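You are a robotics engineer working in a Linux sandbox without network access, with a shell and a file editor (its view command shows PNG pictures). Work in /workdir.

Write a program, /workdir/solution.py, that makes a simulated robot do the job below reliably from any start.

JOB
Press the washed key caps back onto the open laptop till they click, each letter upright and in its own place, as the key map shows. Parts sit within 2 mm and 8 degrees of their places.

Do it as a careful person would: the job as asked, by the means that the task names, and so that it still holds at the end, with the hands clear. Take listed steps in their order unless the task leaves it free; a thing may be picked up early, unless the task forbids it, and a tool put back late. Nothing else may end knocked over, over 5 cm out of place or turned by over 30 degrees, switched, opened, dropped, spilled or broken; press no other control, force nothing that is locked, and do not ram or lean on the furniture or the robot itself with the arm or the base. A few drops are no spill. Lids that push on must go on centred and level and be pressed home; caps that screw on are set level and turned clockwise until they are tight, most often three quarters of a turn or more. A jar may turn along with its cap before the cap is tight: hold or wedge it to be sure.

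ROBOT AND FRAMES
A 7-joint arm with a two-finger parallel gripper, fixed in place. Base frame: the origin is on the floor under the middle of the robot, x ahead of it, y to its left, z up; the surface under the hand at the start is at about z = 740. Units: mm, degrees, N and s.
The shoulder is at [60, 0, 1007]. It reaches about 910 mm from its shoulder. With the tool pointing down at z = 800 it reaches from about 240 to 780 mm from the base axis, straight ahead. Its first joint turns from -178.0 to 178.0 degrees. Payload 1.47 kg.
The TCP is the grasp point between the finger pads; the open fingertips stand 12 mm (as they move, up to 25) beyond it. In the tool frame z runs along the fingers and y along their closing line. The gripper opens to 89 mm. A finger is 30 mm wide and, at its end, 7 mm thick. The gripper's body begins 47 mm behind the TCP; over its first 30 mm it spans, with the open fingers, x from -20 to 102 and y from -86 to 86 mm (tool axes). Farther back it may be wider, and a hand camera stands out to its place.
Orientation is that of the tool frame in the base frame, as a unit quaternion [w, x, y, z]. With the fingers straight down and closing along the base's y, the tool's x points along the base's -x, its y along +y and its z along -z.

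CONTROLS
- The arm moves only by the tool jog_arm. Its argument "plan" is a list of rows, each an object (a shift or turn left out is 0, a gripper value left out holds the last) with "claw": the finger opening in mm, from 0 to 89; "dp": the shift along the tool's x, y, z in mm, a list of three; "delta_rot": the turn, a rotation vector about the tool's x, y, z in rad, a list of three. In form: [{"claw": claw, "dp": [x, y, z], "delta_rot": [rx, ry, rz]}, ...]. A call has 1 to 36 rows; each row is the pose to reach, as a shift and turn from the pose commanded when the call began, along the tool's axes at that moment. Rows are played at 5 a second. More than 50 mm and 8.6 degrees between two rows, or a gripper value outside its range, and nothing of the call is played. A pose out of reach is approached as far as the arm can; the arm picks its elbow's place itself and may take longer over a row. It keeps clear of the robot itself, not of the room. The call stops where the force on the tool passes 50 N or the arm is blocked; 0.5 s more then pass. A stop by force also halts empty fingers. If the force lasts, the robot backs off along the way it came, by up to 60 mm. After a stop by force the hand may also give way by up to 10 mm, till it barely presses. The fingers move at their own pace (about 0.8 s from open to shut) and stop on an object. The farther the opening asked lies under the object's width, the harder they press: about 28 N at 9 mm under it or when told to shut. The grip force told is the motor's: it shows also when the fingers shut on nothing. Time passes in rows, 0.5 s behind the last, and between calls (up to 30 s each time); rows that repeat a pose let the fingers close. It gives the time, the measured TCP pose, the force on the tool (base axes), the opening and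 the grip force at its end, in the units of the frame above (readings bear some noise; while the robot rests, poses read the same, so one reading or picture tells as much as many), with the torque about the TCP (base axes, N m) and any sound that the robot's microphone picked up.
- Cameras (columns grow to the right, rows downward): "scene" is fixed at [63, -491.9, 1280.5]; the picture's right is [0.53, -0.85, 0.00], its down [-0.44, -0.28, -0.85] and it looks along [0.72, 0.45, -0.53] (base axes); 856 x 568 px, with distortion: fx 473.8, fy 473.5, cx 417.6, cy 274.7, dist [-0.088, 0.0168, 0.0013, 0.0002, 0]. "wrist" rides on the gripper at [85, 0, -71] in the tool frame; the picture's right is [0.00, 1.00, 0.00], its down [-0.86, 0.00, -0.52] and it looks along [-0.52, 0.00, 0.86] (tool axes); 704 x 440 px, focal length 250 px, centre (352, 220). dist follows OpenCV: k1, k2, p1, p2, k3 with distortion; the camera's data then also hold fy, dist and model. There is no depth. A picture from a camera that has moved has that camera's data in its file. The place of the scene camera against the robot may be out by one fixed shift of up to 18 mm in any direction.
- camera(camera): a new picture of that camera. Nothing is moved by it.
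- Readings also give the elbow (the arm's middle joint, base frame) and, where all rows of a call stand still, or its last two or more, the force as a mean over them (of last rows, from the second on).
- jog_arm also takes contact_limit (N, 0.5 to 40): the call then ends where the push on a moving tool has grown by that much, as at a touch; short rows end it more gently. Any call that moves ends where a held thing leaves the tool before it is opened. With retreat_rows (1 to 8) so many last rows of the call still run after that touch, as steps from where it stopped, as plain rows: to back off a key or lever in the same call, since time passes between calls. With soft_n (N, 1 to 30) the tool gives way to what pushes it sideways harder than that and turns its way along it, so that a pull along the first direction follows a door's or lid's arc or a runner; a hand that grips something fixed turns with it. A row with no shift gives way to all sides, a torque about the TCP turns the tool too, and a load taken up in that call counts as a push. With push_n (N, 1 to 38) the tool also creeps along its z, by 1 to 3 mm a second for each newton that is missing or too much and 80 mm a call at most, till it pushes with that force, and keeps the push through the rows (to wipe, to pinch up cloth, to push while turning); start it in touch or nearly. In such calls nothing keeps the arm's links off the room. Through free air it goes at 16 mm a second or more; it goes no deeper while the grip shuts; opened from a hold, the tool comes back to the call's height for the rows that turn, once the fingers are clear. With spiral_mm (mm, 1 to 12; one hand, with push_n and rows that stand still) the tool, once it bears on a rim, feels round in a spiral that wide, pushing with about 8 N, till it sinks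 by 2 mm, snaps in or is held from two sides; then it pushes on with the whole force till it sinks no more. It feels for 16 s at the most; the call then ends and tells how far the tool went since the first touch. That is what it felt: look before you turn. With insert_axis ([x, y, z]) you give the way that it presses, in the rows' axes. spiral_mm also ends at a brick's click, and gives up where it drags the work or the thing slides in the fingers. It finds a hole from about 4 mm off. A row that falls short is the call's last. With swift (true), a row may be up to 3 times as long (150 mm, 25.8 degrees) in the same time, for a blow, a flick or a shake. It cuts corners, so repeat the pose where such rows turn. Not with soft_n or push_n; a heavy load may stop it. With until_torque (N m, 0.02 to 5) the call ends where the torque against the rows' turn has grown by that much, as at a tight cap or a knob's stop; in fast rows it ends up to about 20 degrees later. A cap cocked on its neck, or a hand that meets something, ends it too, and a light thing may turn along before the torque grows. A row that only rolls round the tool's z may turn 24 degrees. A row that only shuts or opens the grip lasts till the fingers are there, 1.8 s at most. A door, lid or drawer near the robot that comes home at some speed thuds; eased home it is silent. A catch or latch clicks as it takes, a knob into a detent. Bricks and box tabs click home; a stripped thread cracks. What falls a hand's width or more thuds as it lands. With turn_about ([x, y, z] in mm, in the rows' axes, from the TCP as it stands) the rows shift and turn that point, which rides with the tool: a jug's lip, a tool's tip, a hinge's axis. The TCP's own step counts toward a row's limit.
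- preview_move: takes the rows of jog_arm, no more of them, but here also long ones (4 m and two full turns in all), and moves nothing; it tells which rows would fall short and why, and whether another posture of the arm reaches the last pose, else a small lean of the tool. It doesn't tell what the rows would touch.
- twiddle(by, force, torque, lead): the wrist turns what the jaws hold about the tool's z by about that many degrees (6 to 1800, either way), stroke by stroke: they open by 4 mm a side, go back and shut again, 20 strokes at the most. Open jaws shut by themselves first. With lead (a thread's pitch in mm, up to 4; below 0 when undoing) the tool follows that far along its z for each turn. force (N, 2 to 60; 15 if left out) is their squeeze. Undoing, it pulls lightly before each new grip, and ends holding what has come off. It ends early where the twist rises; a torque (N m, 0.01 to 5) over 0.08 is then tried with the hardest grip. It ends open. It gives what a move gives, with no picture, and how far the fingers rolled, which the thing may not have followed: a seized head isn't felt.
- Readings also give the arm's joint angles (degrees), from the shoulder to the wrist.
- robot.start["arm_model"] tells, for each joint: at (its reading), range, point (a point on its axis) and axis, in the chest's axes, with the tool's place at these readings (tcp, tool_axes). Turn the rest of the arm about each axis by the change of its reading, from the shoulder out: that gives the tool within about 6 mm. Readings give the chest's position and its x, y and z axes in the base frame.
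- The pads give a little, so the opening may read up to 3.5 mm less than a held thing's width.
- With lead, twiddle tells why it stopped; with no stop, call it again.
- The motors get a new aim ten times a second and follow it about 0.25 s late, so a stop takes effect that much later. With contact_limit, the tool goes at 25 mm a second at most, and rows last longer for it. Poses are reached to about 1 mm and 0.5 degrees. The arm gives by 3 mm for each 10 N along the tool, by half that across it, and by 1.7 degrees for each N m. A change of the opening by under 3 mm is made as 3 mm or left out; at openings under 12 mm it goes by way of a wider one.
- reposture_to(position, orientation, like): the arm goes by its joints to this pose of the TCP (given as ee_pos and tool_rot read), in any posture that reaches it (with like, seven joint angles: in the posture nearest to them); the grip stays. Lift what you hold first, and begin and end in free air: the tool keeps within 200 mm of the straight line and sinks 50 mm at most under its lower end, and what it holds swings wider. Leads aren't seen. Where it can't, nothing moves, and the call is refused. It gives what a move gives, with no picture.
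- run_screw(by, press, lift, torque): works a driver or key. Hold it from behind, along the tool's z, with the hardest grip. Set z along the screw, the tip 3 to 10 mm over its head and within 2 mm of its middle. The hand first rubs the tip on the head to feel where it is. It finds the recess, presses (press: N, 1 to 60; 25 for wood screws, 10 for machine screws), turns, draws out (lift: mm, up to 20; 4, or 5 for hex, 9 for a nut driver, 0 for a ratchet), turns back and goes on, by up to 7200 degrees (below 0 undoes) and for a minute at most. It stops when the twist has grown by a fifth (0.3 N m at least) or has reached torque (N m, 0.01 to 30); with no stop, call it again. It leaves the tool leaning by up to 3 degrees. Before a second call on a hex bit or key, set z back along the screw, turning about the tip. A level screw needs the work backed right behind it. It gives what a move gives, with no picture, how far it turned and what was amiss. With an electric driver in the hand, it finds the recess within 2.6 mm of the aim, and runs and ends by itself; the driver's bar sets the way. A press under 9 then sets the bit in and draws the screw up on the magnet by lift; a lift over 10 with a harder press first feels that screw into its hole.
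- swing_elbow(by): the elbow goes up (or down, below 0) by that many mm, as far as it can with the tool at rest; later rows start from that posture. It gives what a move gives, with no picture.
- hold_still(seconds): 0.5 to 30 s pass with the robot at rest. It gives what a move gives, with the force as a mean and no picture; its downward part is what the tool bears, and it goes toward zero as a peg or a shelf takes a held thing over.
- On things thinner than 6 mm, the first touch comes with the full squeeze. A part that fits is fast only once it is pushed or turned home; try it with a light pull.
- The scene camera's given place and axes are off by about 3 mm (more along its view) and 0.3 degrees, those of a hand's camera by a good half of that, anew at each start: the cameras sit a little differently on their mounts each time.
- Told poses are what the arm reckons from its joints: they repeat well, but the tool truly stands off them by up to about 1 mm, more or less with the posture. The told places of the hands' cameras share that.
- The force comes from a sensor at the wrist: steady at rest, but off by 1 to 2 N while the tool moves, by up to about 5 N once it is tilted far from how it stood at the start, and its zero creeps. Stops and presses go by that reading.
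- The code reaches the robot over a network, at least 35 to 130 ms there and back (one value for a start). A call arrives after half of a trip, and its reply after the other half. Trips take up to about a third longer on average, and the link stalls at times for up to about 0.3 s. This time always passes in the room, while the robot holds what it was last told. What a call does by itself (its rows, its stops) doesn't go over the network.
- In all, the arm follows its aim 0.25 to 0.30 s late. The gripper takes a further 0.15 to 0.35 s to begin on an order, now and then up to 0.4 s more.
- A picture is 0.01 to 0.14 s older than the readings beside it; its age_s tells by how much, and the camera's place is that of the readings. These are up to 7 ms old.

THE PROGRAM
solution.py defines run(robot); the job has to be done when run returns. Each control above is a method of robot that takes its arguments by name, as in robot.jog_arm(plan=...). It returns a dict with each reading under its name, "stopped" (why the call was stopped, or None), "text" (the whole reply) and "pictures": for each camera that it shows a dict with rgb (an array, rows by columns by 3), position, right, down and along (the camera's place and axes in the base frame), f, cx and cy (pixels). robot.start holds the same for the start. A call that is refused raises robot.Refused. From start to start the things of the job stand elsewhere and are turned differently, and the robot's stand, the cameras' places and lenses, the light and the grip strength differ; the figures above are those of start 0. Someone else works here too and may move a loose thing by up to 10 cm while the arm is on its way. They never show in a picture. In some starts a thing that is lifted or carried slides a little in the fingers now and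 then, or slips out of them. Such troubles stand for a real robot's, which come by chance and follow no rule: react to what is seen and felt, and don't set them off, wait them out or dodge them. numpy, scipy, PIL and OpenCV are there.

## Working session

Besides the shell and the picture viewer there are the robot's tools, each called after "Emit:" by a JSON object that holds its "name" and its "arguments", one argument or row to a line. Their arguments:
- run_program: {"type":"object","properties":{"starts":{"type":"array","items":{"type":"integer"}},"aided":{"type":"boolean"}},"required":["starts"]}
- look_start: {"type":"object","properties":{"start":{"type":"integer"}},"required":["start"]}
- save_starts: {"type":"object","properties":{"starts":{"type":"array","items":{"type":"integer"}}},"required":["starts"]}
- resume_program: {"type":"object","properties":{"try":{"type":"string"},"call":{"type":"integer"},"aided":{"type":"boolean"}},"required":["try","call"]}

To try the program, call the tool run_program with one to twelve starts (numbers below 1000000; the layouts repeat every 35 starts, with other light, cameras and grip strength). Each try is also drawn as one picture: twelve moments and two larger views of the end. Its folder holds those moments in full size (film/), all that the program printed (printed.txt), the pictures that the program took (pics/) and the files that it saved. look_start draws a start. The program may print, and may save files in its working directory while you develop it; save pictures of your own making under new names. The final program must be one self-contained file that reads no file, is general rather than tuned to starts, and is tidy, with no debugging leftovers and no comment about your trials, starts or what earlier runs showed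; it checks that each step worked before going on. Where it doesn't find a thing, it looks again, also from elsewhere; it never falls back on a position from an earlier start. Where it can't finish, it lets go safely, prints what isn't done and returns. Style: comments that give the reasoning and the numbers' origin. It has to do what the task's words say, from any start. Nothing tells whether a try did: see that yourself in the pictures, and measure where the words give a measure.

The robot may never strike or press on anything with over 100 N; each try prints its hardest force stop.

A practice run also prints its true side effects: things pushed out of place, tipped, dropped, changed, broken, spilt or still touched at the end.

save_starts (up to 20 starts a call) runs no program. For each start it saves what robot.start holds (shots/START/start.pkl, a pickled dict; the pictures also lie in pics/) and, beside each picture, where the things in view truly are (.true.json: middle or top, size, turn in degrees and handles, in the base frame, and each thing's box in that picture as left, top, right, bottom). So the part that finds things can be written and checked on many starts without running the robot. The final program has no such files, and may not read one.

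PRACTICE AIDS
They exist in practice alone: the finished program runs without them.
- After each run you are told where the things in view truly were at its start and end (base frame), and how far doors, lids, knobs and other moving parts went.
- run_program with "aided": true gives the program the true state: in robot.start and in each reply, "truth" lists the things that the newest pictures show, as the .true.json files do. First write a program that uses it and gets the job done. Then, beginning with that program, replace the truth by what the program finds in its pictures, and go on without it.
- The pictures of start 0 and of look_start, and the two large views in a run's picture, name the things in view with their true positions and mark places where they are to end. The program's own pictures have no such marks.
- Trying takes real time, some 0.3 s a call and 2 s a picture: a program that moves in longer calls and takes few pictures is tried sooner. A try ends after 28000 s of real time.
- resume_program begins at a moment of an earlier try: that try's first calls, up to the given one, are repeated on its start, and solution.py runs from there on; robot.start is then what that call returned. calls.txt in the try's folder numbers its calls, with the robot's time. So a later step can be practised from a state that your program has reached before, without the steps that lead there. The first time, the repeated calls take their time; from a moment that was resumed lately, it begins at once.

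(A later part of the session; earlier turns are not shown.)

```bash
cd /workdir; sed -n 1,420p dev/core.py
```

```text
"""Press the washed key caps back onto the laptop.

The hand camera finds the bare seats and the drying board; one touch on the palm rest gives the
height. Each cap is read, lifted off its peg, turned upright, laid on its seat and pressed till
it clicks. A cap that gets lost on the way is searched for, set on the palm rest, turned over if
it lies face down, and fitted from there. Units are mm, degrees and N.
"""
import contextlib
import functools
import itertools
import math
from typing import NamedTuple

import cv2
import numpy as np
from scipy.ndimage import maximum_filter
from scipy.optimize import least_squares
from scipy.spatial.transform import Rotation

UP = np.array([0.0, 0.0, 1.0])
DBG = lambda *a: print(*a, file=open("log.txt", "a"))  # DBG

# The laptop's frame has its origin on the red cross of Q's seat, x toward the screen and y to
# the left. Heights are counted from the plane of the crosses. Lengths were measured in pictures
# of the hand camera, heights by touch.
PITCH = 19.0
# The key map shows the usual rows, staggered by a quarter and by three quarters of a key.
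SEATS = {letter: np.array([-PITCH * row, -PITCH * (column + stagger), 0.0])
         for row, (letters, stagger) in enumerate((("QWERT", 0), ("ASDFG", 0.25), ("ZXCVB", 0.75)))
         for column, letter in enumerate(letters)}
# From left to right: coming from the board, a cap then never passes over another bare seat.
LETTERS = sorted(SEATS, key=lambda letter: -SEATS[letter][1])
MIDDLE = SEATS["D"]
KEY_TOP = 2.0           # a cap that has clicked, and the other keys
LOOSE_TOP = 3.2         # a cap that only lies on its seat
DECK, MAT = -6.7, -20.6
DECK_BLOCK = (-57.5, -100.0, DECK), (102.5, 152.0)      # middle of the top, half sizes
KEYS_BLOCK = (-19.0, -100.0, KEY_TOP), (46.5, 137.0)
HINGE, SCREEN_SLOPE, SCREEN_TOP = 45.0, 0.88, 132.0
PALM_SPOTS = [(-110.0, 10.0, DECK), (-115.0, -25.0, DECK)]      # free deck left of the touch pad
TABLE = 740.0           # in the base frame, from the robot's description; a first guess only

# Places to look at, a view's width apart: round the laptop for the board, and on and beside the
# laptop for a lost cap.
BOARD_STATIONS = [(-10, 170), (-150, 170), (110, 190), (-10, 300), (-250, -60), (-60, -370)]
CAP_STATIONS = [(0, 70), (-20, -25), (-110, 10), (100, 80), (-110, 90), (-20, -110), (-130, -90), (-200, 20)]
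MOST_STEPS = 75     # one for each cap, and four times as many for setbacks
MOST_FAILURES = 7   # in one place; each time another grip is tried

# The drying board's frame has its origin on top of the middle peg and x along the long side.
PEG_TOP, PEG_HEIGHT, HALF_PEG = -3.1, 12.0, 6.0
HALF_BOARD = (102.0, 60.0)
ROW_GAP, COLUMN_GAP = 40.0, 38.0
PEGS = [np.array([ROW_GAP * row, COLUMN_GAP * column, 0.0]) for row in range(-2, 3) for column in (-1, 0, 1)]

# A cap is a hollow box; hung on a peg, it stands out by the thickness of its top.
CAP, CAP_HEIGHT, CAP_OVER_PEG = 16.0, 6.0, 2.0

# The hand. TIP is how far the fingertips stand beyond the TCP at about a cap's width.
TIP, HALF_FINGER, FINGER_THICKNESS = 24.5, 15.0, 7.3
GRIP_DEPTH = 5.0        # most of a cap's side, yet its rim shows under the fingers
WIDE, OPEN, LET_GO = 89.0, 24.0, 22.0
PINCH = 12.0            # 4 mm under a cap's width squeezes with about 20 N
CARRY = 11.0            # fingertips with a cap: low, so that a cap that slips falls only a little
TRAVEL = 24.0           # fingertips otherwise: above even a cap that stands on edge on the keys
# Turning a cap over: the hand's leans before and after a quarter turn, as far as its body and its
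# camera allow, and the cap's middle in the tool frame, so set that in both leans the fingers
# reach about a peg's height under it.
TURN_LEANS, TURN_HOLD = (-53.0, 35.0), (-3.0, 0.0, TIP - 4.0)
# Link lengths from arm_model. The forearm's roll axis lies FOREARM_KINK off the line from the
# elbow to the wrist.
UPPER_ARM, FOREARM, WRIST_OFFSET, FLANGE = 297.7, 351.2, 76.0, 247.0
FOREARM_KINK = math.radians(12.7)

# The legends, traced from pictures of the caps: stroke width, lowest and highest ink, and the
# strokes' centre lines as right,up from the middle of the cap. A legend sits in the upper left
# of its cap, which tells S, X and Z from their upside-down selves.
GLYPHS = {
    "Q": (1.6, -2.3, 6.2, "0,2.6 -0.1,4.3 -1.1,5.2 -3,5.8 -4.6,4.5 -5.1,2.8 -4.6,1.1 -3.7,0.4 -2,-0.2 -0.2,1.2 0.2,3.1 / -2.1,-1 -1.2,-1.9 -0.4,-1.6"),
    "W": (1.4, -1.1, 5.3, "-5.3,5.2 -3.6,-2 -1.8,5.8 0.1,-1.9 1.6,5.1"),
    "E": (1.9, -2.2, 6.4, "0.7,5.6 -4.4,5.7 -4.4,-1.5 0.8,-1.4 / -4.5,2.1 0.2,2.2"),
    "R": (1.9, -2.2, 6.1, "-4.5,-2.2 -4.6,5.4 -0.7,5.3 0.7,4.4 0.8,2.9 -0.7,1.5 -4.7,1.8 / -1.2,1.5 1.1,-2.1"),
    "T": (2, -2.2, 6.3, "-5.4,5.7 0.2,5.8 / -2.6,5.8 -2.6,-2.1"),
    "A": (1.8, -2, 6.3, "-5.4,-1.8 -2.3,6.8 0.8,-1.8 / -4.3,0.9 -0.4,0.8"),
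    "S": (1.8, -2.2, 6.2, "0,4.6 -1.6,5.7 -3.5,5.7 -4.9,4.2 -4.5,2.8 0,1.4 0.3,-0.2 -1.2,-1.7 -3.7,-1.4 -5.1,-0.3"),
    "D": (1.9, -1.9, 6.2, "-4.4,-1.3 -4.4,5.7 -1.4,5.6 0.5,4.3 1.1,2.2 0.4,0 -1.5,-1.3 -4.5,-1.3"),
    "F": (1.9, -2.5, 6.1, "0,5.4 -4.7,5.5 -4.6,-2.5 / -4.8,1.4 -0.2,1.5"),
    "G": (1.7, -1.9, 5.9, "0.4,4.1 -1.5,5.4 -3.8,4.7 -4.9,3.4 -4.9,0.7 -3.9,-0.7 -1.6,-1.5 0.7,-0.4 0.8,1.5 -1.2,1.6"),
    "Z": (1.7, -1.9, 6.6, "-4.6,5.8 0.3,5.8 -5.1,-1.1 0.5,-1.1"),
    "X": (1.9, -2.4, 6.3, "-5.2,5.8 0.4,-1.9 / 0.2,5.9 -5.5,-2"),
    "C": (2, -2.6, 7.2, "0.7,3.9 -0.7,4.9 -2.8,5 -4.3,4.1 -5,2.4 -4.8,-0.1 -3.6,-1.4 -1.3,-2.1 0.8,-0.5"),
    "V": (1.9, -2, 6.5, "-5.4,6.2 -2.4,-2.3 0.6,6.6"),
    "B": (1.9, -1.8, 6.6, "-4.7,-1.1 -4.8,5.9 -1.4,5.9 0.2,5 0.4,4.2 -0.7,2.6 0.8,1.1 0.6,-0.1 -1.1,-1.1 -4.8,-0.9 / -4.8,2.6 -2.2,2.5"),
}


class Trouble(Exception):
    """A step did not work out; the job goes on from a fresh look."""


class NoWay(Trouble):
    """The arm cannot get there; nothing has moved."""


# ---------------------------------------------------------------------------------- geometry

def wrap(angle):
    return (angle + 180.0) % 360.0 - 180.0


def turn(yaw):
    c, s = math.cos(math.radians(yaw)), math.sin(math.radians(yaw))
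    return np.array([[c, -s, 0.0], [s, c, 0.0], [0.0, 0.0, 1.0]])


def box(x, y, half_x, half_y):
    return (abs(x) < half_x) & (abs(y) < half_y)


def level_distance(a, b):
    return math.hypot(*(a - b)[:2])


class Frame(NamedTuple):
    """A level frame: x points along the heading yaw (a letter's 'up'), y to its left."""
    origin: np.ndarray
    yaw: float

    def at(self, local):
        return self.origin + np.asarray(local, float) @ turn(self.yaw).T

    def local(self, points):
        return (points - self.origin) @ turn(self.yaw)

    def moved(self, local, yaw=0.0):
        return Frame(self.at(local), self.yaw + yaw)


class Block(NamedTuple):
    """Something box-shaped: the frame of its top, its half sizes, and blocks cut out of it."""
    top: Frame
    half: tuple
    holes: tuple = ()

    def covers(self, points, margin=0.0):
        local = self.top.local(points)
        inside = box(local[..., 0], local[..., 1], self.half[0] + margin, self.half[1] + margin)
        for hole in self.holes:
            inside &= ~hole.covers(points)
        return inside


def height_under(points, blocks, margin=0.0):
    """Top of the highest block over or under each point, the blocks grown by margin."""
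    return np.max([np.where(block.covers(points, margin), block.top.origin[2], -np.inf)
                   for block in blocks], axis=0)


class Pose(NamedTuple):
    """A pose of the tool: pointing down, turned by yaw, leaning about the closing line.

    The yaw is not wrapped, so it also tells how the last joint is wound. A positive lean lowers
    the camera."""
    tcp: np.ndarray
    yaw: float
    lean: float

    @property
    def axes(self):
        c, s = math.cos(math.radians(self.lean)), math.sin(math.radians(self.lean))
        return turn(self.yaw) @ np.array([[-c, 0.0, s], [0.0, 1.0, 0.0], [-s, 0.0, -c]])

    def at(self, local):
        return self.tcp + np.asarray(local, float) @ self.axes.T

    def shifted(self, by):
        return self._replace(tcp=self.tcp + by)

    def toward(self, other, share):
        return Pose(*(a + (b - a) * share for a, b in zip(self, other)))

    def differs(self, other):
        return (np.linalg.norm(self.tcp - other.tcp)
                + abs(self.yaw - other.yaw) + abs(self.lean - other.lean)) > 0.5

    @property
    def low_edge(self):
        return self.at(low_edge_for(self.lean))

    def with_edge_at(self, height):
        return self.shifted((height - self.low_edge[2]) * UP)


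def low_edge_for(lean):
    """The lowest part of the fingertips, in the tool frame."""
    return np.array([HALF_FINGER * np.sign(lean), 0.0, TIP])


def pose_for(local, point, yaw, lean):
    """The pose that brings a point of the tool frame to a point of the base frame."""
    return Pose(point - Pose(np.zeros(3), yaw, lean).at(local), yaw, lean)


def windings(pose):
    """The same pose with the last joint wound in each way that the arm might offer."""
    return [pose._replace(yaw=wrap(pose.yaw) + full) for full in (-720, -360, 0, 360)]


def finger_points(opening):
    """Points on the outline of the lowest 30 mm of both fingers, all along their way shut."""
    outline = [(x, TIP) for x in np.linspace(-HALF_FINGER, HALF_FINGER, 13)]
    outline += [(side * HALF_FINGER, TIP - back) for side in (-1, 1) for back in np.arange(2.5, 31, 2.5)]
    across = np.linspace(CAP / 2, opening / 2 + FINGER_THICKNESS, int(opening / 4))
    return np.array([(x, side * y, z) for x, z in outline for y in across for side in (-1, 1)])


def tool_axes(reading):
    w, x, y, z = reading["tool_rot"]
    return Rotation.from_quat([x, y, z, w]).as_matrix()


# ---------------------------------------------------------------------------------- pictures

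MAT_GREEN = 0.19    # by View.green the mat has about 0.3, a cap under 0.14


class View:
    """A picture of the hand camera and where it was taken from.

    mount is the camera's place in the tool frame and a small turn that corrects its told axes."""

    def __init__(self, picture, reading, mount):
        self.tcp, self.tool = np.array(reading["ee_pos"], float), tool_axes(reading)
        self.told_axes = np.column_stack([picture[name] for name in ("right", "down", "along")])
        # The told centre counts from the picture's corner, array indices from a pixel's middle.
        self.lens = np.array([[picture["f"], 0, picture["cx"] - 0.5],
                              [0, picture["f"], picture["cy"] - 0.5], [0, 0, 1]])
        rgb = picture["rgb"].astype(np.float32)
        self.grey = rgb.mean(2)
        self.brightest = np.percentile(self.grey, 99.7)
        self.red = rgb[..., 0] - rgb[..., 1]            # the crosses
        self.green = 1.5 * (rgb[..., 1] - self.grey) / (self.grey + 10)
        # The board, with the caps on it painted out: they are under 27 px wide in its views.
        painted = cv2.morphologyEx(rgb.min(2), cv2.MORPH_CLOSE, np.ones((27, 27)))
        self.white = np.where(self.green > MAT_GREEN, rgb.min(2), painted)
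        self.light = 2 * rgb.max(2) - rgb.min(2)        # ink, board and mat alike, against a cap
        self.remount(mount)

    def remount(self, mount):
        self.position = self.tcp + self.tool @ mount[:3]
        self.matrix = self.lens @ (self.told_axes @ Rotation.from_rotvec(mount[3:]).as_matrix()).T

    def project(self, points):
        p = (points - self.position) @ self.matrix.T
        return p[..., :2] / p[..., 2:]

    def along_ray(self, points, height):
        """Where the lines of sight through points pass a height."""
        rays = points - self.position
        return self.position + rays * (height - self.position[2]) / rays[..., 2:]

    def sees(self, points):
        """Which points are in the picture and not behind the wide open hand."""
        pixels = self.project(points)
        inside = ((pixels > 2) & (pixels < np.array(self.grey.shape[::-1]) - 3)).all(-1)
        x, y, z = ((points - self.position) @ self.tool).T
        # Slopes of the lines of sight that graze the fingertips, the pads and the hand's body.
        return inside & ((-x < 0.78 * z) | ((abs(y) < -0.38 * x) & (-x < 2.3 * z)))

    def shows(self, block, depth, margin, points):
        """Which lines of sight through points meet the top depth mm of a block grown by margin."""
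        heights = block.top.origin[2] - np.linspace(0, depth, 3)
        return np.any([block.covers(self.along_ray(points, z), margin) for z in heights], axis=0)

    def flatten(self, image, frame, half, scale):
        """The level square round frame as seen from above, x up, at scale px/mm."""
        size = int(round(2 * half * scale))
        edge = (size - 1) / 2 / scale
        corner = frame.at([edge, edge, 0])
        forward, left, _ = turn(frame.yaw).T
        warp = self.matrix @ np.column_stack([-left / scale, -forward / scale, corner - self.position])
        return cv2.warpPerspective(image, warp, (size, size), flags=cv2.INTER_CUBIC | cv2.WARP_INVERSE_MAP)


def plane_grid(half, scale):
    """x and y of each pixel of a flattened picture."""
    size = int(round(2 * half * scale))
    ticks = ((size - 1) / 2 - np.arange(size)) / scale
    return np.meshgrid(ticks, ticks, indexing="ij")


def plane_points(frame, half, scale):
    x, y = plane_grid(half, scale)
    return frame.at(np.dstack([x, y, np.zeros_like(x)]))


def draw(shape, half, scale, blur):
    """Template of shape(x, y): drawn finely, blurred by blur mm, sampled at scale px/mm."""
    fine = shape(*plane_grid(half, 4 * scale)).astype(np.float32)
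    fine = cv2.GaussianBlur(fine, (0, 0), 4 * scale * blur, borderType=cv2.BORDER_REPLICATE)
    return cv2.resize(fine, None, fx=0.25, fy=0.25, interpolation=cv2.INTER_AREA)


def glyph_shape(letter):
    width, bottom, top, strokes = GLYPHS[letter]

    def shape(x, y):
        at = -y + 1j * x
        ink = np.zeros(x.shape, bool)
        for stroke in strokes.split("/"):
            points = [complex(*map(float, pair.split(","))) for pair in stroke.split()]
                ink |= abs(at - a - np.clip(((at - a) / (b - a)).real, 0, 1) * (b - a)) < width / 2
        return ink & (x > bottom) & (x < top)
    return shape


def cross_shape(x, y):
    return box(x, y, 2.4, 0.6) | box(x, y, 0.6, 2.4)


def on_each_seat(shape):
    return lambda x, y: sum(shape(x - dx, y - dy) for dx, dy, _ in (s - MIDDLE for s in SEATS.values()))


def keyboard_shape(x, y):
    """White seats in a black band of keys, with the grey deck before and behind it."""
    return on_each_seat(lambda x, y: box(x, y, 6.5, 6.5))(x, y) + 0.4 * (abs(x) > 49)


def board_shape(x, y):
    return box(x, y, *HALF_BOARD)


FINE, ROUGH, COARSE = 3.0, 1.5, 0.4     # px/mm to fit a key, to guess its letter, to find large things
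# Three blurs, since cameras and distances differ in sharpness.
LETTER_PICTURES = {letter: [draw(glyph_shape(letter), 7, FINE, blur) for blur in (0.4, 0.7, 1.0)]
                   for letter in LETTERS}
LETTER_BANK = np.array([((t - t.mean()) / t.std()).ravel()
                        for t in (draw(glyph_shape(letter), 7, ROUGH, 0.6) for letter in LETTERS)])
GLYPH_MIDDLE = np.array([2.1, 2.2, 0.0])
CORNER_PICTURES = [draw(lambda x, y: (x > 0) & (y > 0), 7, FINE, blur) for blur in (0.7, 1.3)]
CROSS_PICTURE = draw(cross_shape, 4, FINE, 0.5)
CROSSES_PICTURE = draw(on_each_seat(cross_shape), 56, 1.0, 1.2)
KEYBOARD_PICTURE = draw(keyboard_shape, 75, COARSE, 2.0)
# Cut down to a rim of 15 mm round the board, which keeps the laptop out of it.
BOARD_PICTURES = {scale: draw(board_shape, 115, scale, 1 / scale)[:, int(40 * scale):-int(40 * scale)]
                  for scale in (COARSE, 1.0)}
READABLE = 0.85     # seen from above, a legend correlates with its own drawing by 0.9 and more


def vertex(values, i):
    """Offset of a sampled peak from its highest sample i."""
    if not 0 < i < len(values) - 1:
        return 0.0
    a, b, c = values[i - 1:i + 2]
    return 0.5 * (a - c) / min(a - 2 * b + c, -1e-9)


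def correlate(flat, template):
    """Normalised correlation; a floor of 2 grey levels keeps blank areas from scoring."""
    even = np.full(template.shape, 1 / template.size, np.float32)
    flat = flat - flat.mean()
    mean, square = (cv2.matchTemplate(f, even, cv2.TM_CCORR) for f in (flat, flat * flat))
    unit = (template - template.mean()) / template.std() / template.size
    return cv2.matchTemplate(flat, unit, cv2.TM_CCORR) / np.sqrt(np.maximum(square - mean * mean, 0) + 4)


def match(view, image, templates, scale, guess, reach, turns=(0.0,)):
    """Best (correlation, frame) of the templates within reach mm of guess, at the given turns."""
    found = []
    for angle in turns:
        frame = guess._replace(yaw=guess.yaw + angle)
        flat = view.flatten(image, frame, len(templates[0]) / scale / 2 + reach, scale)
        scores = max((correlate(flat, t) for t in templates), key=np.max)
        row, column = np.unravel_index(scores.argmax(), scores.shape)
        peak = np.array([row + vertex(scores[:, column], row), column + vertex(scores[row], column)])
        x, y = ((np.array(scores.shape) - 1) / 2 - peak) / scale
        found.append((float(scores.max()), frame.moved([x, y, 0])))
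    scores = [score for score, _ in found]
    best = int(np.argmax(scores))
    between = vertex(scores, best) * (turns[1] - turns[0]) if len(turns) > 2 else 0.0
    return scores[best], found[best][1].moved([0, 0, 0], between)


def match_letter(view, letter, guess, reach, turns=(0.0,)):
    return match(view, view.light, LETTER_PICTURES[letter], FINE, guess, reach, turns)


def match_cross(view, guess, reach):
    return match(view, view.red, [CROSS_PICTURE], FINE, guess, reach)


def glyph_spots(view, centre, half):
    """Places that look like a light mark on a dark ground, too small to hold a 13 mm line."""
    frame = Frame(centre, 0.0)
    flat = view.flatten(view.light, frame, half, 1.0)
    diagonal = np.eye(11, dtype=np.uint8)
    lines = np.ones((1, 13), np.uint8), np.ones((13, 1), np.uint8), diagonal, np.fliplr(diagonal).copy()
    ground = np.max([cv2.morphologyEx(flat, cv2.MORPH_OPEN, line) for line in lines], axis=0)
    ink = cv2.GaussianBlur((flat - ground) / (np.maximum(ground, 0) + 40), (0, 0), 2.5)
    return plane_points(frame, half, 1.0)[(ink == maximum_filter(ink, 9)) & (ink > 0.06)]


def read_cap(view, spot):
    """(correlation, letter, frame) of the cap whose legend lies at spot.

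    All letters are tried at all turns in one product; the best three are then fitted closely."""
    frames = [Frame(spot, yaw).moved(-GLYPH_MIDDLE) for yaw in np.arange(0.0, 360.0, 10.0)]
    rough = []
    for frame in frames:
        flat = view.flatten(view.light, frame, 10, ROUGH)
        windows = np.lib.stride_tricks.sliding_window_view(flat, (21, 21)).reshape(-1, LETTER_BANK.shape[1])
        rough.append((windows @ LETTER_BANK.T / (windows.std(1, keepdims=True) + 1e-3)).max(0))
    fits = []
    for i in np.argsort(-np.max(rough, 0))[:3]:
        score, frame = match_letter(view, LETTERS[i], frames[np.argmax(rough, 0)[i]], 4, np.arange(-9.0, 10, 3))
        fits.append((score, LETTERS[i], frame))
    return max(fits, key=lambda fit: fit[0])
```

```bash
cd /workdir; sed -n 420,800p dev/core.py
```

```text
def is_legend(view, score, frame):
    """A light corner of the board, of the deck or of a bare seat can pass for a blurred letter.
    But a plain corner fits those as well, and a seat has red in it."""
    corner, _ = match(view, view.light, CORNER_PICTURES, FINE, frame, 3, (-10.0, 0.0, 10.0))
    grey, red = (view.flatten(image, frame, 6, 2.0) for image in (view.grey, view.red))
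    return score > max(READABLE, corner + 0.035) and red.max() < 0.09 * grey.max()


def contours(mask, longest):
    """Outlines of the patches in a mask; one that is too long for a cap may be two, and is halved."""
    for contour in cv2.findContours(mask, cv2.RETR_EXTERNAL, cv2.CHAIN_APPROX_NONE)[0]:
        middle, (a, b), angle = cv2.minAreaRect(contour)
        if longest < max(a, b) < 1.6 * longest:
            cut = cv2.boxPoints((middle, (1, b + 4) if a > b else (a + 4, 1), angle))
            cv2.fillConvexPoly(mask, cut.round().astype(np.int32), 0, cv2.LINE_4)
    return cv2.findContours(mask, cv2.RETR_EXTERNAL, cv2.CHAIN_APPROX_NONE)[0]


def dark_outlines(view, centre, half, is_known):
    """(frame, size, tone) of rectangles round the cap-like dark patches, on the plane through
    centre; tone is the brightness of a patch's darkest part as a share of white's.

    Gloss can make a cap as light as a shaded peg or the deck, so several thresholds are tried and
    the outline most like a cap's is kept. is_known(points) hides what is dark but no stray."""
    frame, scale, found = Frame(centre, 0.0), 2.0, []
    grey, green = (view.flatten(image, frame, half, scale) for image in (view.grey, view.green))
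    grey[green > MAT_GREEN] = 255.0     # shadows on the mat are as dark as a cap
    points = plane_points(frame, half, scale)
    share = grey / np.maximum(cv2.morphologyEx(grey, cv2.MORPH_CLOSE, np.ones((61, 61))), 1)
    slope = np.hypot(*np.gradient(cv2.GaussianBlur(share, (0, 0), 1.0), 1 / scale))
    share[is_known(points)] = 1.0
    for limit in (0.35, 0.45, 0.55, 0.67, 0.8):
        dark = (share < limit).astype(np.uint8)
        for step, size in ((cv2.MORPH_CLOSE, 5), (cv2.MORPH_OPEN, 7)):      # fill legends, drop thin shadows
            dark = cv2.morphologyEx(dark, step, cv2.getStructuringElement(cv2.MORPH_ELLIPSE, (size, size)))
        for contour in contours(dark, 28 * scale):
            edge = contour[:, 0, 1], contour[:, 0, 0]
            middle, size, yaw = cv2.minAreaRect(points[edge][:, :2].astype(np.float32))
            short, long = sorted(size)
            # A shadow's edge is soft: it changes by less than 6 % in a millimetre.
            is_sharp = np.median(slope[edge]) > 0.06
            is_whole = view.sees(points[edge]).all() and 0 < contour.min() and contour.max() < len(grey) - 1
            if short > 5 and 14 < long < 28 and is_sharp and is_whole:
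                inside = cv2.fillPoly(np.zeros_like(dark), [contour], 1) > 0
                filled = cv2.contourArea(contour) / scale ** 2 / (short * long)
                misfit = abs(long - CAP - 1) + 0.5 * abs(short - CAP - 1) + 20 * (1 - filled)
                found.append((misfit, Frame(np.r_[middle, centre[2]], yaw), np.array(size),
                              np.percentile(grey[inside], 10) / view.brightest))
    return [patch[1:] for patch in found if not any(
        other[0] < patch[0] and level_distance(other[1].origin, patch[1].origin) < 9 for other in found)]


def changes(before, now):
    """Where two pictures of log brightness differ by a tenth. Soft shadows, a shift of a pixel
    and the thin shadows between the keys do not count."""
    before, now = (cv2.GaussianBlur(p, (0, 0), 0.8) - cv2.GaussianBlur(p, (0, 0), 10) for p in (before, now))
    near = np.ones((3, 3))
    changed = (now > cv2.dilate(before, near) + 0.1) | (now < cv2.erode(before, near) - 0.1)
    return cv2.morphologyEx(changed.astype(np.uint8), cv2.MORPH_OPEN, near) > 0


def triangulate(views, points):
    """The point nearest to the rays from the views through the points, and how far they miss it."""
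    rays = [(p - v.position) / np.linalg.norm(p - v.position) for v, p in zip(views, points)]
    across = [np.eye(3) - np.outer(r, r) for r in rays]
    point = np.linalg.solve(sum(across), sum(a @ v.position for a, v in zip(across, views)))
    return point, max(np.linalg.norm(a @ (point - v.position)) for a, v in zip(across, views))


# --------------------------------------------------------------------------------------- arm

class Arm:
    """The robot, moved by absolute poses. pose is the one commanded last."""

    def __init__(self, robot):
        self.robot = robot
        self.reading = start = robot.start
        self.shoulder = (np.array(start["chest position"])
                         + np.array(start["arm_model"]["point"][0]) @ np.array(start["chest axes"]))
        camera = (start["pictures"]["wrist"]["position"] - np.array(start["ee_pos"])) @ tool_axes(start)
        self.mount = np.r_[camera, np.zeros(3)]
        self.clicks = 0
        self.adopt_reading()

    def adopt_reading(self):
        """Take the measured pose as the commanded one, as the robot does after a stop."""
        self.axes, tcp = tool_axes(self.reading), np.array(self.reading["ee_pos"], float)
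        yaw = math.degrees(math.atan2(-self.axes[0, 1], self.axes[1, 1]))
        joints = self.reading["joint angles"]
        wound = self.bearing(tcp) - 180 - joints[6]
        self.pose = Pose(tcp, wound + wrap(yaw - wound), math.degrees(math.asin(-self.axes[2, 0])))

    @property
    def measured(self):
        return self.pose._replace(tcp=np.array(self.reading["ee_pos"], float))

    @property
    def width(self):
        return self.reading["width"]

    def bearing(self, point):
        x, y, _ = point - self.shoulder
        return math.degrees(math.atan2(y, x))

    def posture(self, pose):
        """What a pose asks of the arm with its elbow up: the share of its full stretch, the bend
        of its wrist and the roll of its last joint."""
        axes = pose.axes
        wrist = flange = pose.at([0, 0, -FLANGE]) - self.shoulder
        for _ in range(3):      # the wrist's offset follows the forearm's direction, so iterate
            reach = np.linalg.norm(wrist)
            cosine = (reach ** 2 + FOREARM ** 2 - UPPER_ARM ** 2) / (2 * reach * FOREARM)
            slope = math.asin(wrist[2] / reach) - math.acos(min(1.0, cosine)) - FOREARM_KINK
            forearm = np.r_[math.cos(slope) * wrist[:2] / np.hypot(*wrist[:2]), math.sin(slope)] @ axes
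            wrist = flange - WRIST_OFFSET * axes[:, :2] @ forearm[:2] / np.hypot(*forearm[:2])
        wound = self.bearing(pose.tcp) - 180 - pose.yaw
        roll = wound + wrap(math.degrees(math.atan2(-forearm[1], forearm[0])) - wound)
        return np.linalg.norm(wrist) / (UPPER_ARM + FOREARM), math.degrees(math.acos(forearm[2])), roll

    def can_reach(self, pose):
        """Short of full stretch, of a straight wrist (where it flips) and of the roll's end,
        which a swing of the elbow puts off a little."""
        stretch, bend, roll = self.posture(pose)
        return stretch < 0.982 and bend > 17 and abs(roll) < 195

    def effort(self, begin, pose):
        """Degrees to turn, plus a price for coming near the limits of can_reach."""
        stretch, bend, roll = self.posture(pose)
        return (abs(pose.yaw - begin.yaw) + 4 * max(0.0, abs(roll) - 150) + 10 * max(0.0, 28 - bend)
                + 8000 * max(0.0, stretch - 0.955))

    def steps(self, route, step, angle):
        poses, last = [], self.pose
        for goal in route:
            count = max(1, math.ceil(np.linalg.norm(goal.tcp - last.tcp) / step),
                        math.ceil(math.hypot(goal.yaw - last.yaw, goal.lean - last.lean) / angle))
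            poses += [last.toward(goal, (i + 1) / count) for i in range(count)]
            last = goal
        return poses

    def rows(self, poses):
        """Rows of a plan; the rotation vectors run on past half a turn instead of wrapping."""
        rows, last = [], np.zeros(3)
        for pose in poses:
            vector = Rotation.from_matrix(self.axes.T @ pose.axes).as_rotvec()
            full_turn = 2 * math.pi * vector / max(np.linalg.norm(vector), 1e-9)
            last = min((vector + n * full_turn for n in (0, -1, 1)), key=lambda v: np.linalg.norm(v - last))
            rows.append({"dp": ((pose.tcp - self.pose.tcp) @ self.axes).tolist(), "delta_rot": last.tolist()})
        return rows

    def can_follow(self, route):
        try:
            text = self.robot.preview_move(plan=self.rows(self.steps(route, 1000.0, 60.0)))["text"]
        except self.robot.Refused as refusal:  # DBG
            DBG("PREVIEW refused", refusal); return False  # DBG
        except self.robot.Refused:
            return False
        if "fall short" in text: DBG("PREVIEW", text[:200], [(p.tcp.round(), round(p.yaw), p.lean) for p in [self.pose] + list(route)], self.reading["joint angles"])  # DBG
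        return "fall short" not in text

    def note(self, reading):
        self.reading = reading
        self.clicks += any(word in str(reading.get("heard", "")) for word in ("snap", "click"))

    def move(self, *route, step=45.0, claw=None, linger=0, touch=None):
        """Go through the poses, step mm and 8 degrees to a row; linger rows repeat the last.

        With touch (N), tells whether something was touched on the way."""
        poses = self.steps(route, step, 8.0)
        poses += poses[-1:] * linger
        for first in range(0, len(poses), 36):
            part, begin = poses[first:first + 36], self.pose
            plan = [row | ({} if claw is None else {"claw": claw}) for row in self.rows(part)]
            self.note(self.robot.jog_arm(plan=plan, **({"contact_limit": touch} if touch else {})))
            stopped = self.reading["stopped"]
            if stopped and touch and "as was asked" in stopped:
                way = part[-1].tcp - begin.tcp
                self.pose = begin.toward(part[-1], (self.measured.tcp - begin.tcp) @ way / (way @ way))
                self.axes = self.pose.axes
                return True
            if stopped or "out of reach" in self.reading["text"]:
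                self.adopt_reading()
                raise Trouble((stopped or "a pose was out of reach").split(";")[0])
            self.pose, self.axes = part[-1], part[-1].axes
        return False

    def rise(self, by, step=6.0):
        self.move(self.pose.shifted(by * UP), step=step)

    def sink(self, by, touch, step=1.0):
        return self.move(self.pose.shifted(-by * UP), step=step, touch=touch, linger=1)

    def aim(self, goal, tolerance=0.5):
        """Go to a goal nearby, then take out what the arm misses it by."""
        self.move(goal.shifted(self.pose.tcp - self.measured.tcp), step=4.0, linger=1)
        for _ in range(2):
            miss = goal.tcp - self.measured.tcp
            if np.linalg.norm(miss) < tolerance:
                break
            self.move(self.pose.shifted(miss), linger=1)

    def grip(self, opening):
        self.move(self.pose, claw=opening, linger=2)

    def raise_elbow(self):
        """The elbow drifts sideways as the tool turns; posture() reckons with it up."""
        if abs(self.reading["joint angles"][2]) > 35:
            self.note(self.robot.swing_elbow(by=250))

    def look(self):
        """A picture taken at rest, so that its age does not matter."""
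        self.note(self.robot.hold_still(seconds=0.5))
        shot = self.robot.camera(camera="wrist")
        self.n = getattr(self, "n", 0) + 1; DBG("look", self.n, round(self.reading["clock"])); __import__("pickle").dump((shot["pictures"]["wrist"], {k: v for k, v in self.reading.items() if k != "pictures"} | {"truth": shot.get("truth")}, self.mount.copy()), open(f"v{self.n}.pkl", "wb"))  # DBG
        return View(shot["pictures"]["wrist"], self.reading, self.mount)


# ------------------------------------------------------------------------------------- bench

class Cap(NamedTuple):
    """A cap that is still to be fitted. Without a letter, size is its outline from above."""
    letter: str
    score: float
    top: Frame
    size: tuple = (CAP, CAP)

    @property
    def block(self):
        return Block(self.top, (self.size[0] / 2, self.size[1] / 2))

    @property
    def middle(self):
        return self.top.origin - CAP_HEIGHT / 2 * UP


class Bench:
    """What is known of the things on the bench, and how to move the hand among them."""

    def __init__(self, arm):
        self.arm = arm
        self.laptop = self.board = None
        self.caps = []
        self.done = set()
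        self.failed_at = []

    @property
    def missing(self):
        return [letter for letter in LETTERS if letter not in self.done]

    def failures(self, cap):
        return sum(level_distance(cap.middle, place) < 10 for place in self.failed_at)

    def level(self, height):
        return self.laptop.origin[2] + height

    def seat(self, letter, height=0.0):
        return self.laptop.moved(SEATS[letter] + height * UP)

    def laptop_block(self, part):
        return Block(self.laptop.moved(part[0]), part[1])

    def pegs(self):
        return [Block(self.board.moved(peg), (HALF_PEG, HALF_PEG)) for peg in PEGS]

    def blocks(self):
        """Mat, deck, the level of the bare seats, the keys round them, board and pegs."""
        keys = self.laptop_block(KEYS_BLOCK)
        bare = tuple(Block(self.seat(letter), (PITCH / 2, PITCH / 2)) for letter in self.missing)
        return [Block(self.laptop.moved(MAT * UP), (np.inf, np.inf)), self.laptop_block(DECK_BLOCK),
                keys._replace(top=keys.top.moved(-KEY_TOP * UP)), keys._replace(holes=bare),
                Block(self.board.moved(-PEG_HEIGHT * UP), HALF_BOARD), *self.pegs()]

    def is_on_peg(self, top):
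        return (min(level_distance(top, peg) for peg in self.board.at(PEGS)) < 4
                and abs(top[2] - self.level(PEG_TOP + CAP_OVER_PEG)) < 3.5)

    def is_on_keys(self, top):
        return bool(self.laptop_block(KEYS_BLOCK).covers(top, CAP / 2))

    def is_on_palm_rest(self, top):
        """Well inside the deck, and a hand's turning circle away from the keys."""
        x, y, _ = self.laptop.local(top)
        return -150 < x < -92 and -45 < y < 42

    def is_clear(self, pose, opening):
        """Whether the hand stays off the screen and the key map, and its body off all else."""
        half = 42 + opening / 2
        body = [(20, half, -47), (-20, half, -47), (40, half, -90), (-40, half, -90),
                (85, 30, -55), (107, 30, -75), (-60, 30, -88)]      # last: camera, box on the back
        tips = [(side * HALF_FINGER, opening / 2 + 10, TIP) for side in (-1, 1)]
        outline = [(x, share * y, z) for x, y, z in body + tips for share in (-1, -0.5, 0, 0.5, 1)]
        x, y, z = self.laptop.local(pose.at(outline)).T
        is_body = np.arange(len(outline)) < 5 * len(body)
        # The body's outline is known roughly, the fingers' well.
        screen = np.minimum((x - HINGE) * SCREEN_SLOPE, SCREEN_TOP) + np.where(is_body, 14, 3)
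        in_screen = (y < 56) & (y > -260) & (x > HINGE - 5) & (z < screen)
        in_map = (x > 222 + 0.35 * z) & (z < 260)       # it stands behind the laptop, leaning back
        too_low = z < np.where(y < 200, KEY_TOP + 4, 17)    # beyond the board, a tray stands to 13
        return not (in_screen | in_map | (too_low & is_body)).any()

    def can_take(self, pose, opening=OPEN):
        return self.arm.can_reach(pose) and self.is_clear(pose, opening)

    def route(self, begin, goal, opening=OPEN, height=TRAVEL):
        """Up to height, across, and down to goal; upright or away from the screen if need be."""
        def raised(pose):
            return pose.with_edge_at(max(pose.low_edge[2], self.level(height)))

        def drawn_back(pose):
            beyond = max(0.0, self.laptop.local(pose.low_edge)[0] + 20)
            return pose.shifted(-beyond * turn(self.laptop.yaw)[:, 0])

        def upright(pose):
            return pose_for(low_edge_for(0.0), pose.low_edge, pose.yaw, 0.0)

        first, last = raised(begin), raised(goal)
        near = drawn_back(first), drawn_back(last)
        for between in ([], [upright(first), upright(last)], near, [near[0], *map(upright, near), near[1]]):
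            stops = [first, *between, last]
            if all(self.can_take(a.toward(b, share), opening) for a, b in zip(stops, stops[1:])
                   for share in np.linspace(0.1, 0.9, 9) if a.differs(b)):
                return [p for p, before in zip(stops, [begin] + stops)
                        if p.differs(before) and p.differs(goal)] + [goal]
        raise NoWay("no clear way leads there")

    def go_to_any(self, choices, opening, linger=0, height=TRAVEL):
        """Go to the best of the (cost, pose) choices that can be reached; tells its index."""
        arm = self.arm
        arm.raise_elbow()
        ways = [(cost + arm.effort(arm.pose, pose), index, pose) for index, (cost, plain) in enumerate(choices)
                for pose in windings(plain) if self.can_take(pose, opening)]
        for _, index, pose in sorted(ways, key=lambda way: way[0])[:30]:
            with contextlib.suppress(NoWay):
                route = self.route(arm.pose, pose, max(opening, arm.width), height)
                if arm.can_follow(route):
                    arm.move(*route, claw=opening, linger=linger)
                    return index
        raise NoWay("no posture reaches the place")

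    def look_down_on(self, point, yaws, height):
        """A view of point from that high up and as nearly from above as the arm can manage.

        The point comes to lie 15 degrees off the tool's axis, well before the fingertips. Leaning
        back by 20 degrees then puts the camera straight over it."""
        choices = []
        for yaw, lean, back in itertools.product(yaws, (-20.0, -10.0, 0.0, 10.0), range(0, 181, 30)):
            over = Frame(point + height * UP, self.arm.bearing(point)).at([-back, 0, 0])
            eye = Frame(over, yaw).at([-height * math.tan(math.radians(15 + lean)), 0, 0])
            pose = pose_for(self.arm.mount[:3], eye, yaw, lean)
            if pose.low_edge[2] > self.level(TRAVEL):
                choices.append((5 * (lean + 20) + 4 * back, pose))
        self.go_to_any(choices, WIDE)
        return self.arm.look()

    def look_at_seats(self, sides, height):
        """Aimed a little left of their middle, which brings the keyboard's edge into the view."""
        return self.look_down_on(self.laptop.at(MIDDLE + [0, 8, 0]), [self.laptop.yaw + by for by in sides], height)


# ------------------------------------------------------------------------------------ finding

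class Finder:
    """Finds the laptop, the board and the caps, and enters them in the bench."""

    def __init__(self, bench):
        self.bench, self.arm = bench, bench.arm
        self.keys_before = None

    # ---- the laptop

    def overviews(self):
        """The start's picture, then pictures from high up with the arm swung to either side."""
        arm = self.arm
        yield View(arm.robot.start["pictures"]["wrist"], arm.robot.start, arm.mount)
        for bearing in (0.0, -25.0, -50.0, 25.0):
            arm.rise(max(0.0, TABLE + 300 - arm.pose.tcp[2]), step=45.0)
            arm.move(Pose(Frame(arm.shoulder * [1, 1, 0], bearing).at([400, 0, TABLE + 330]), bearing - 180, 0.0))
            yield arm.look()
```

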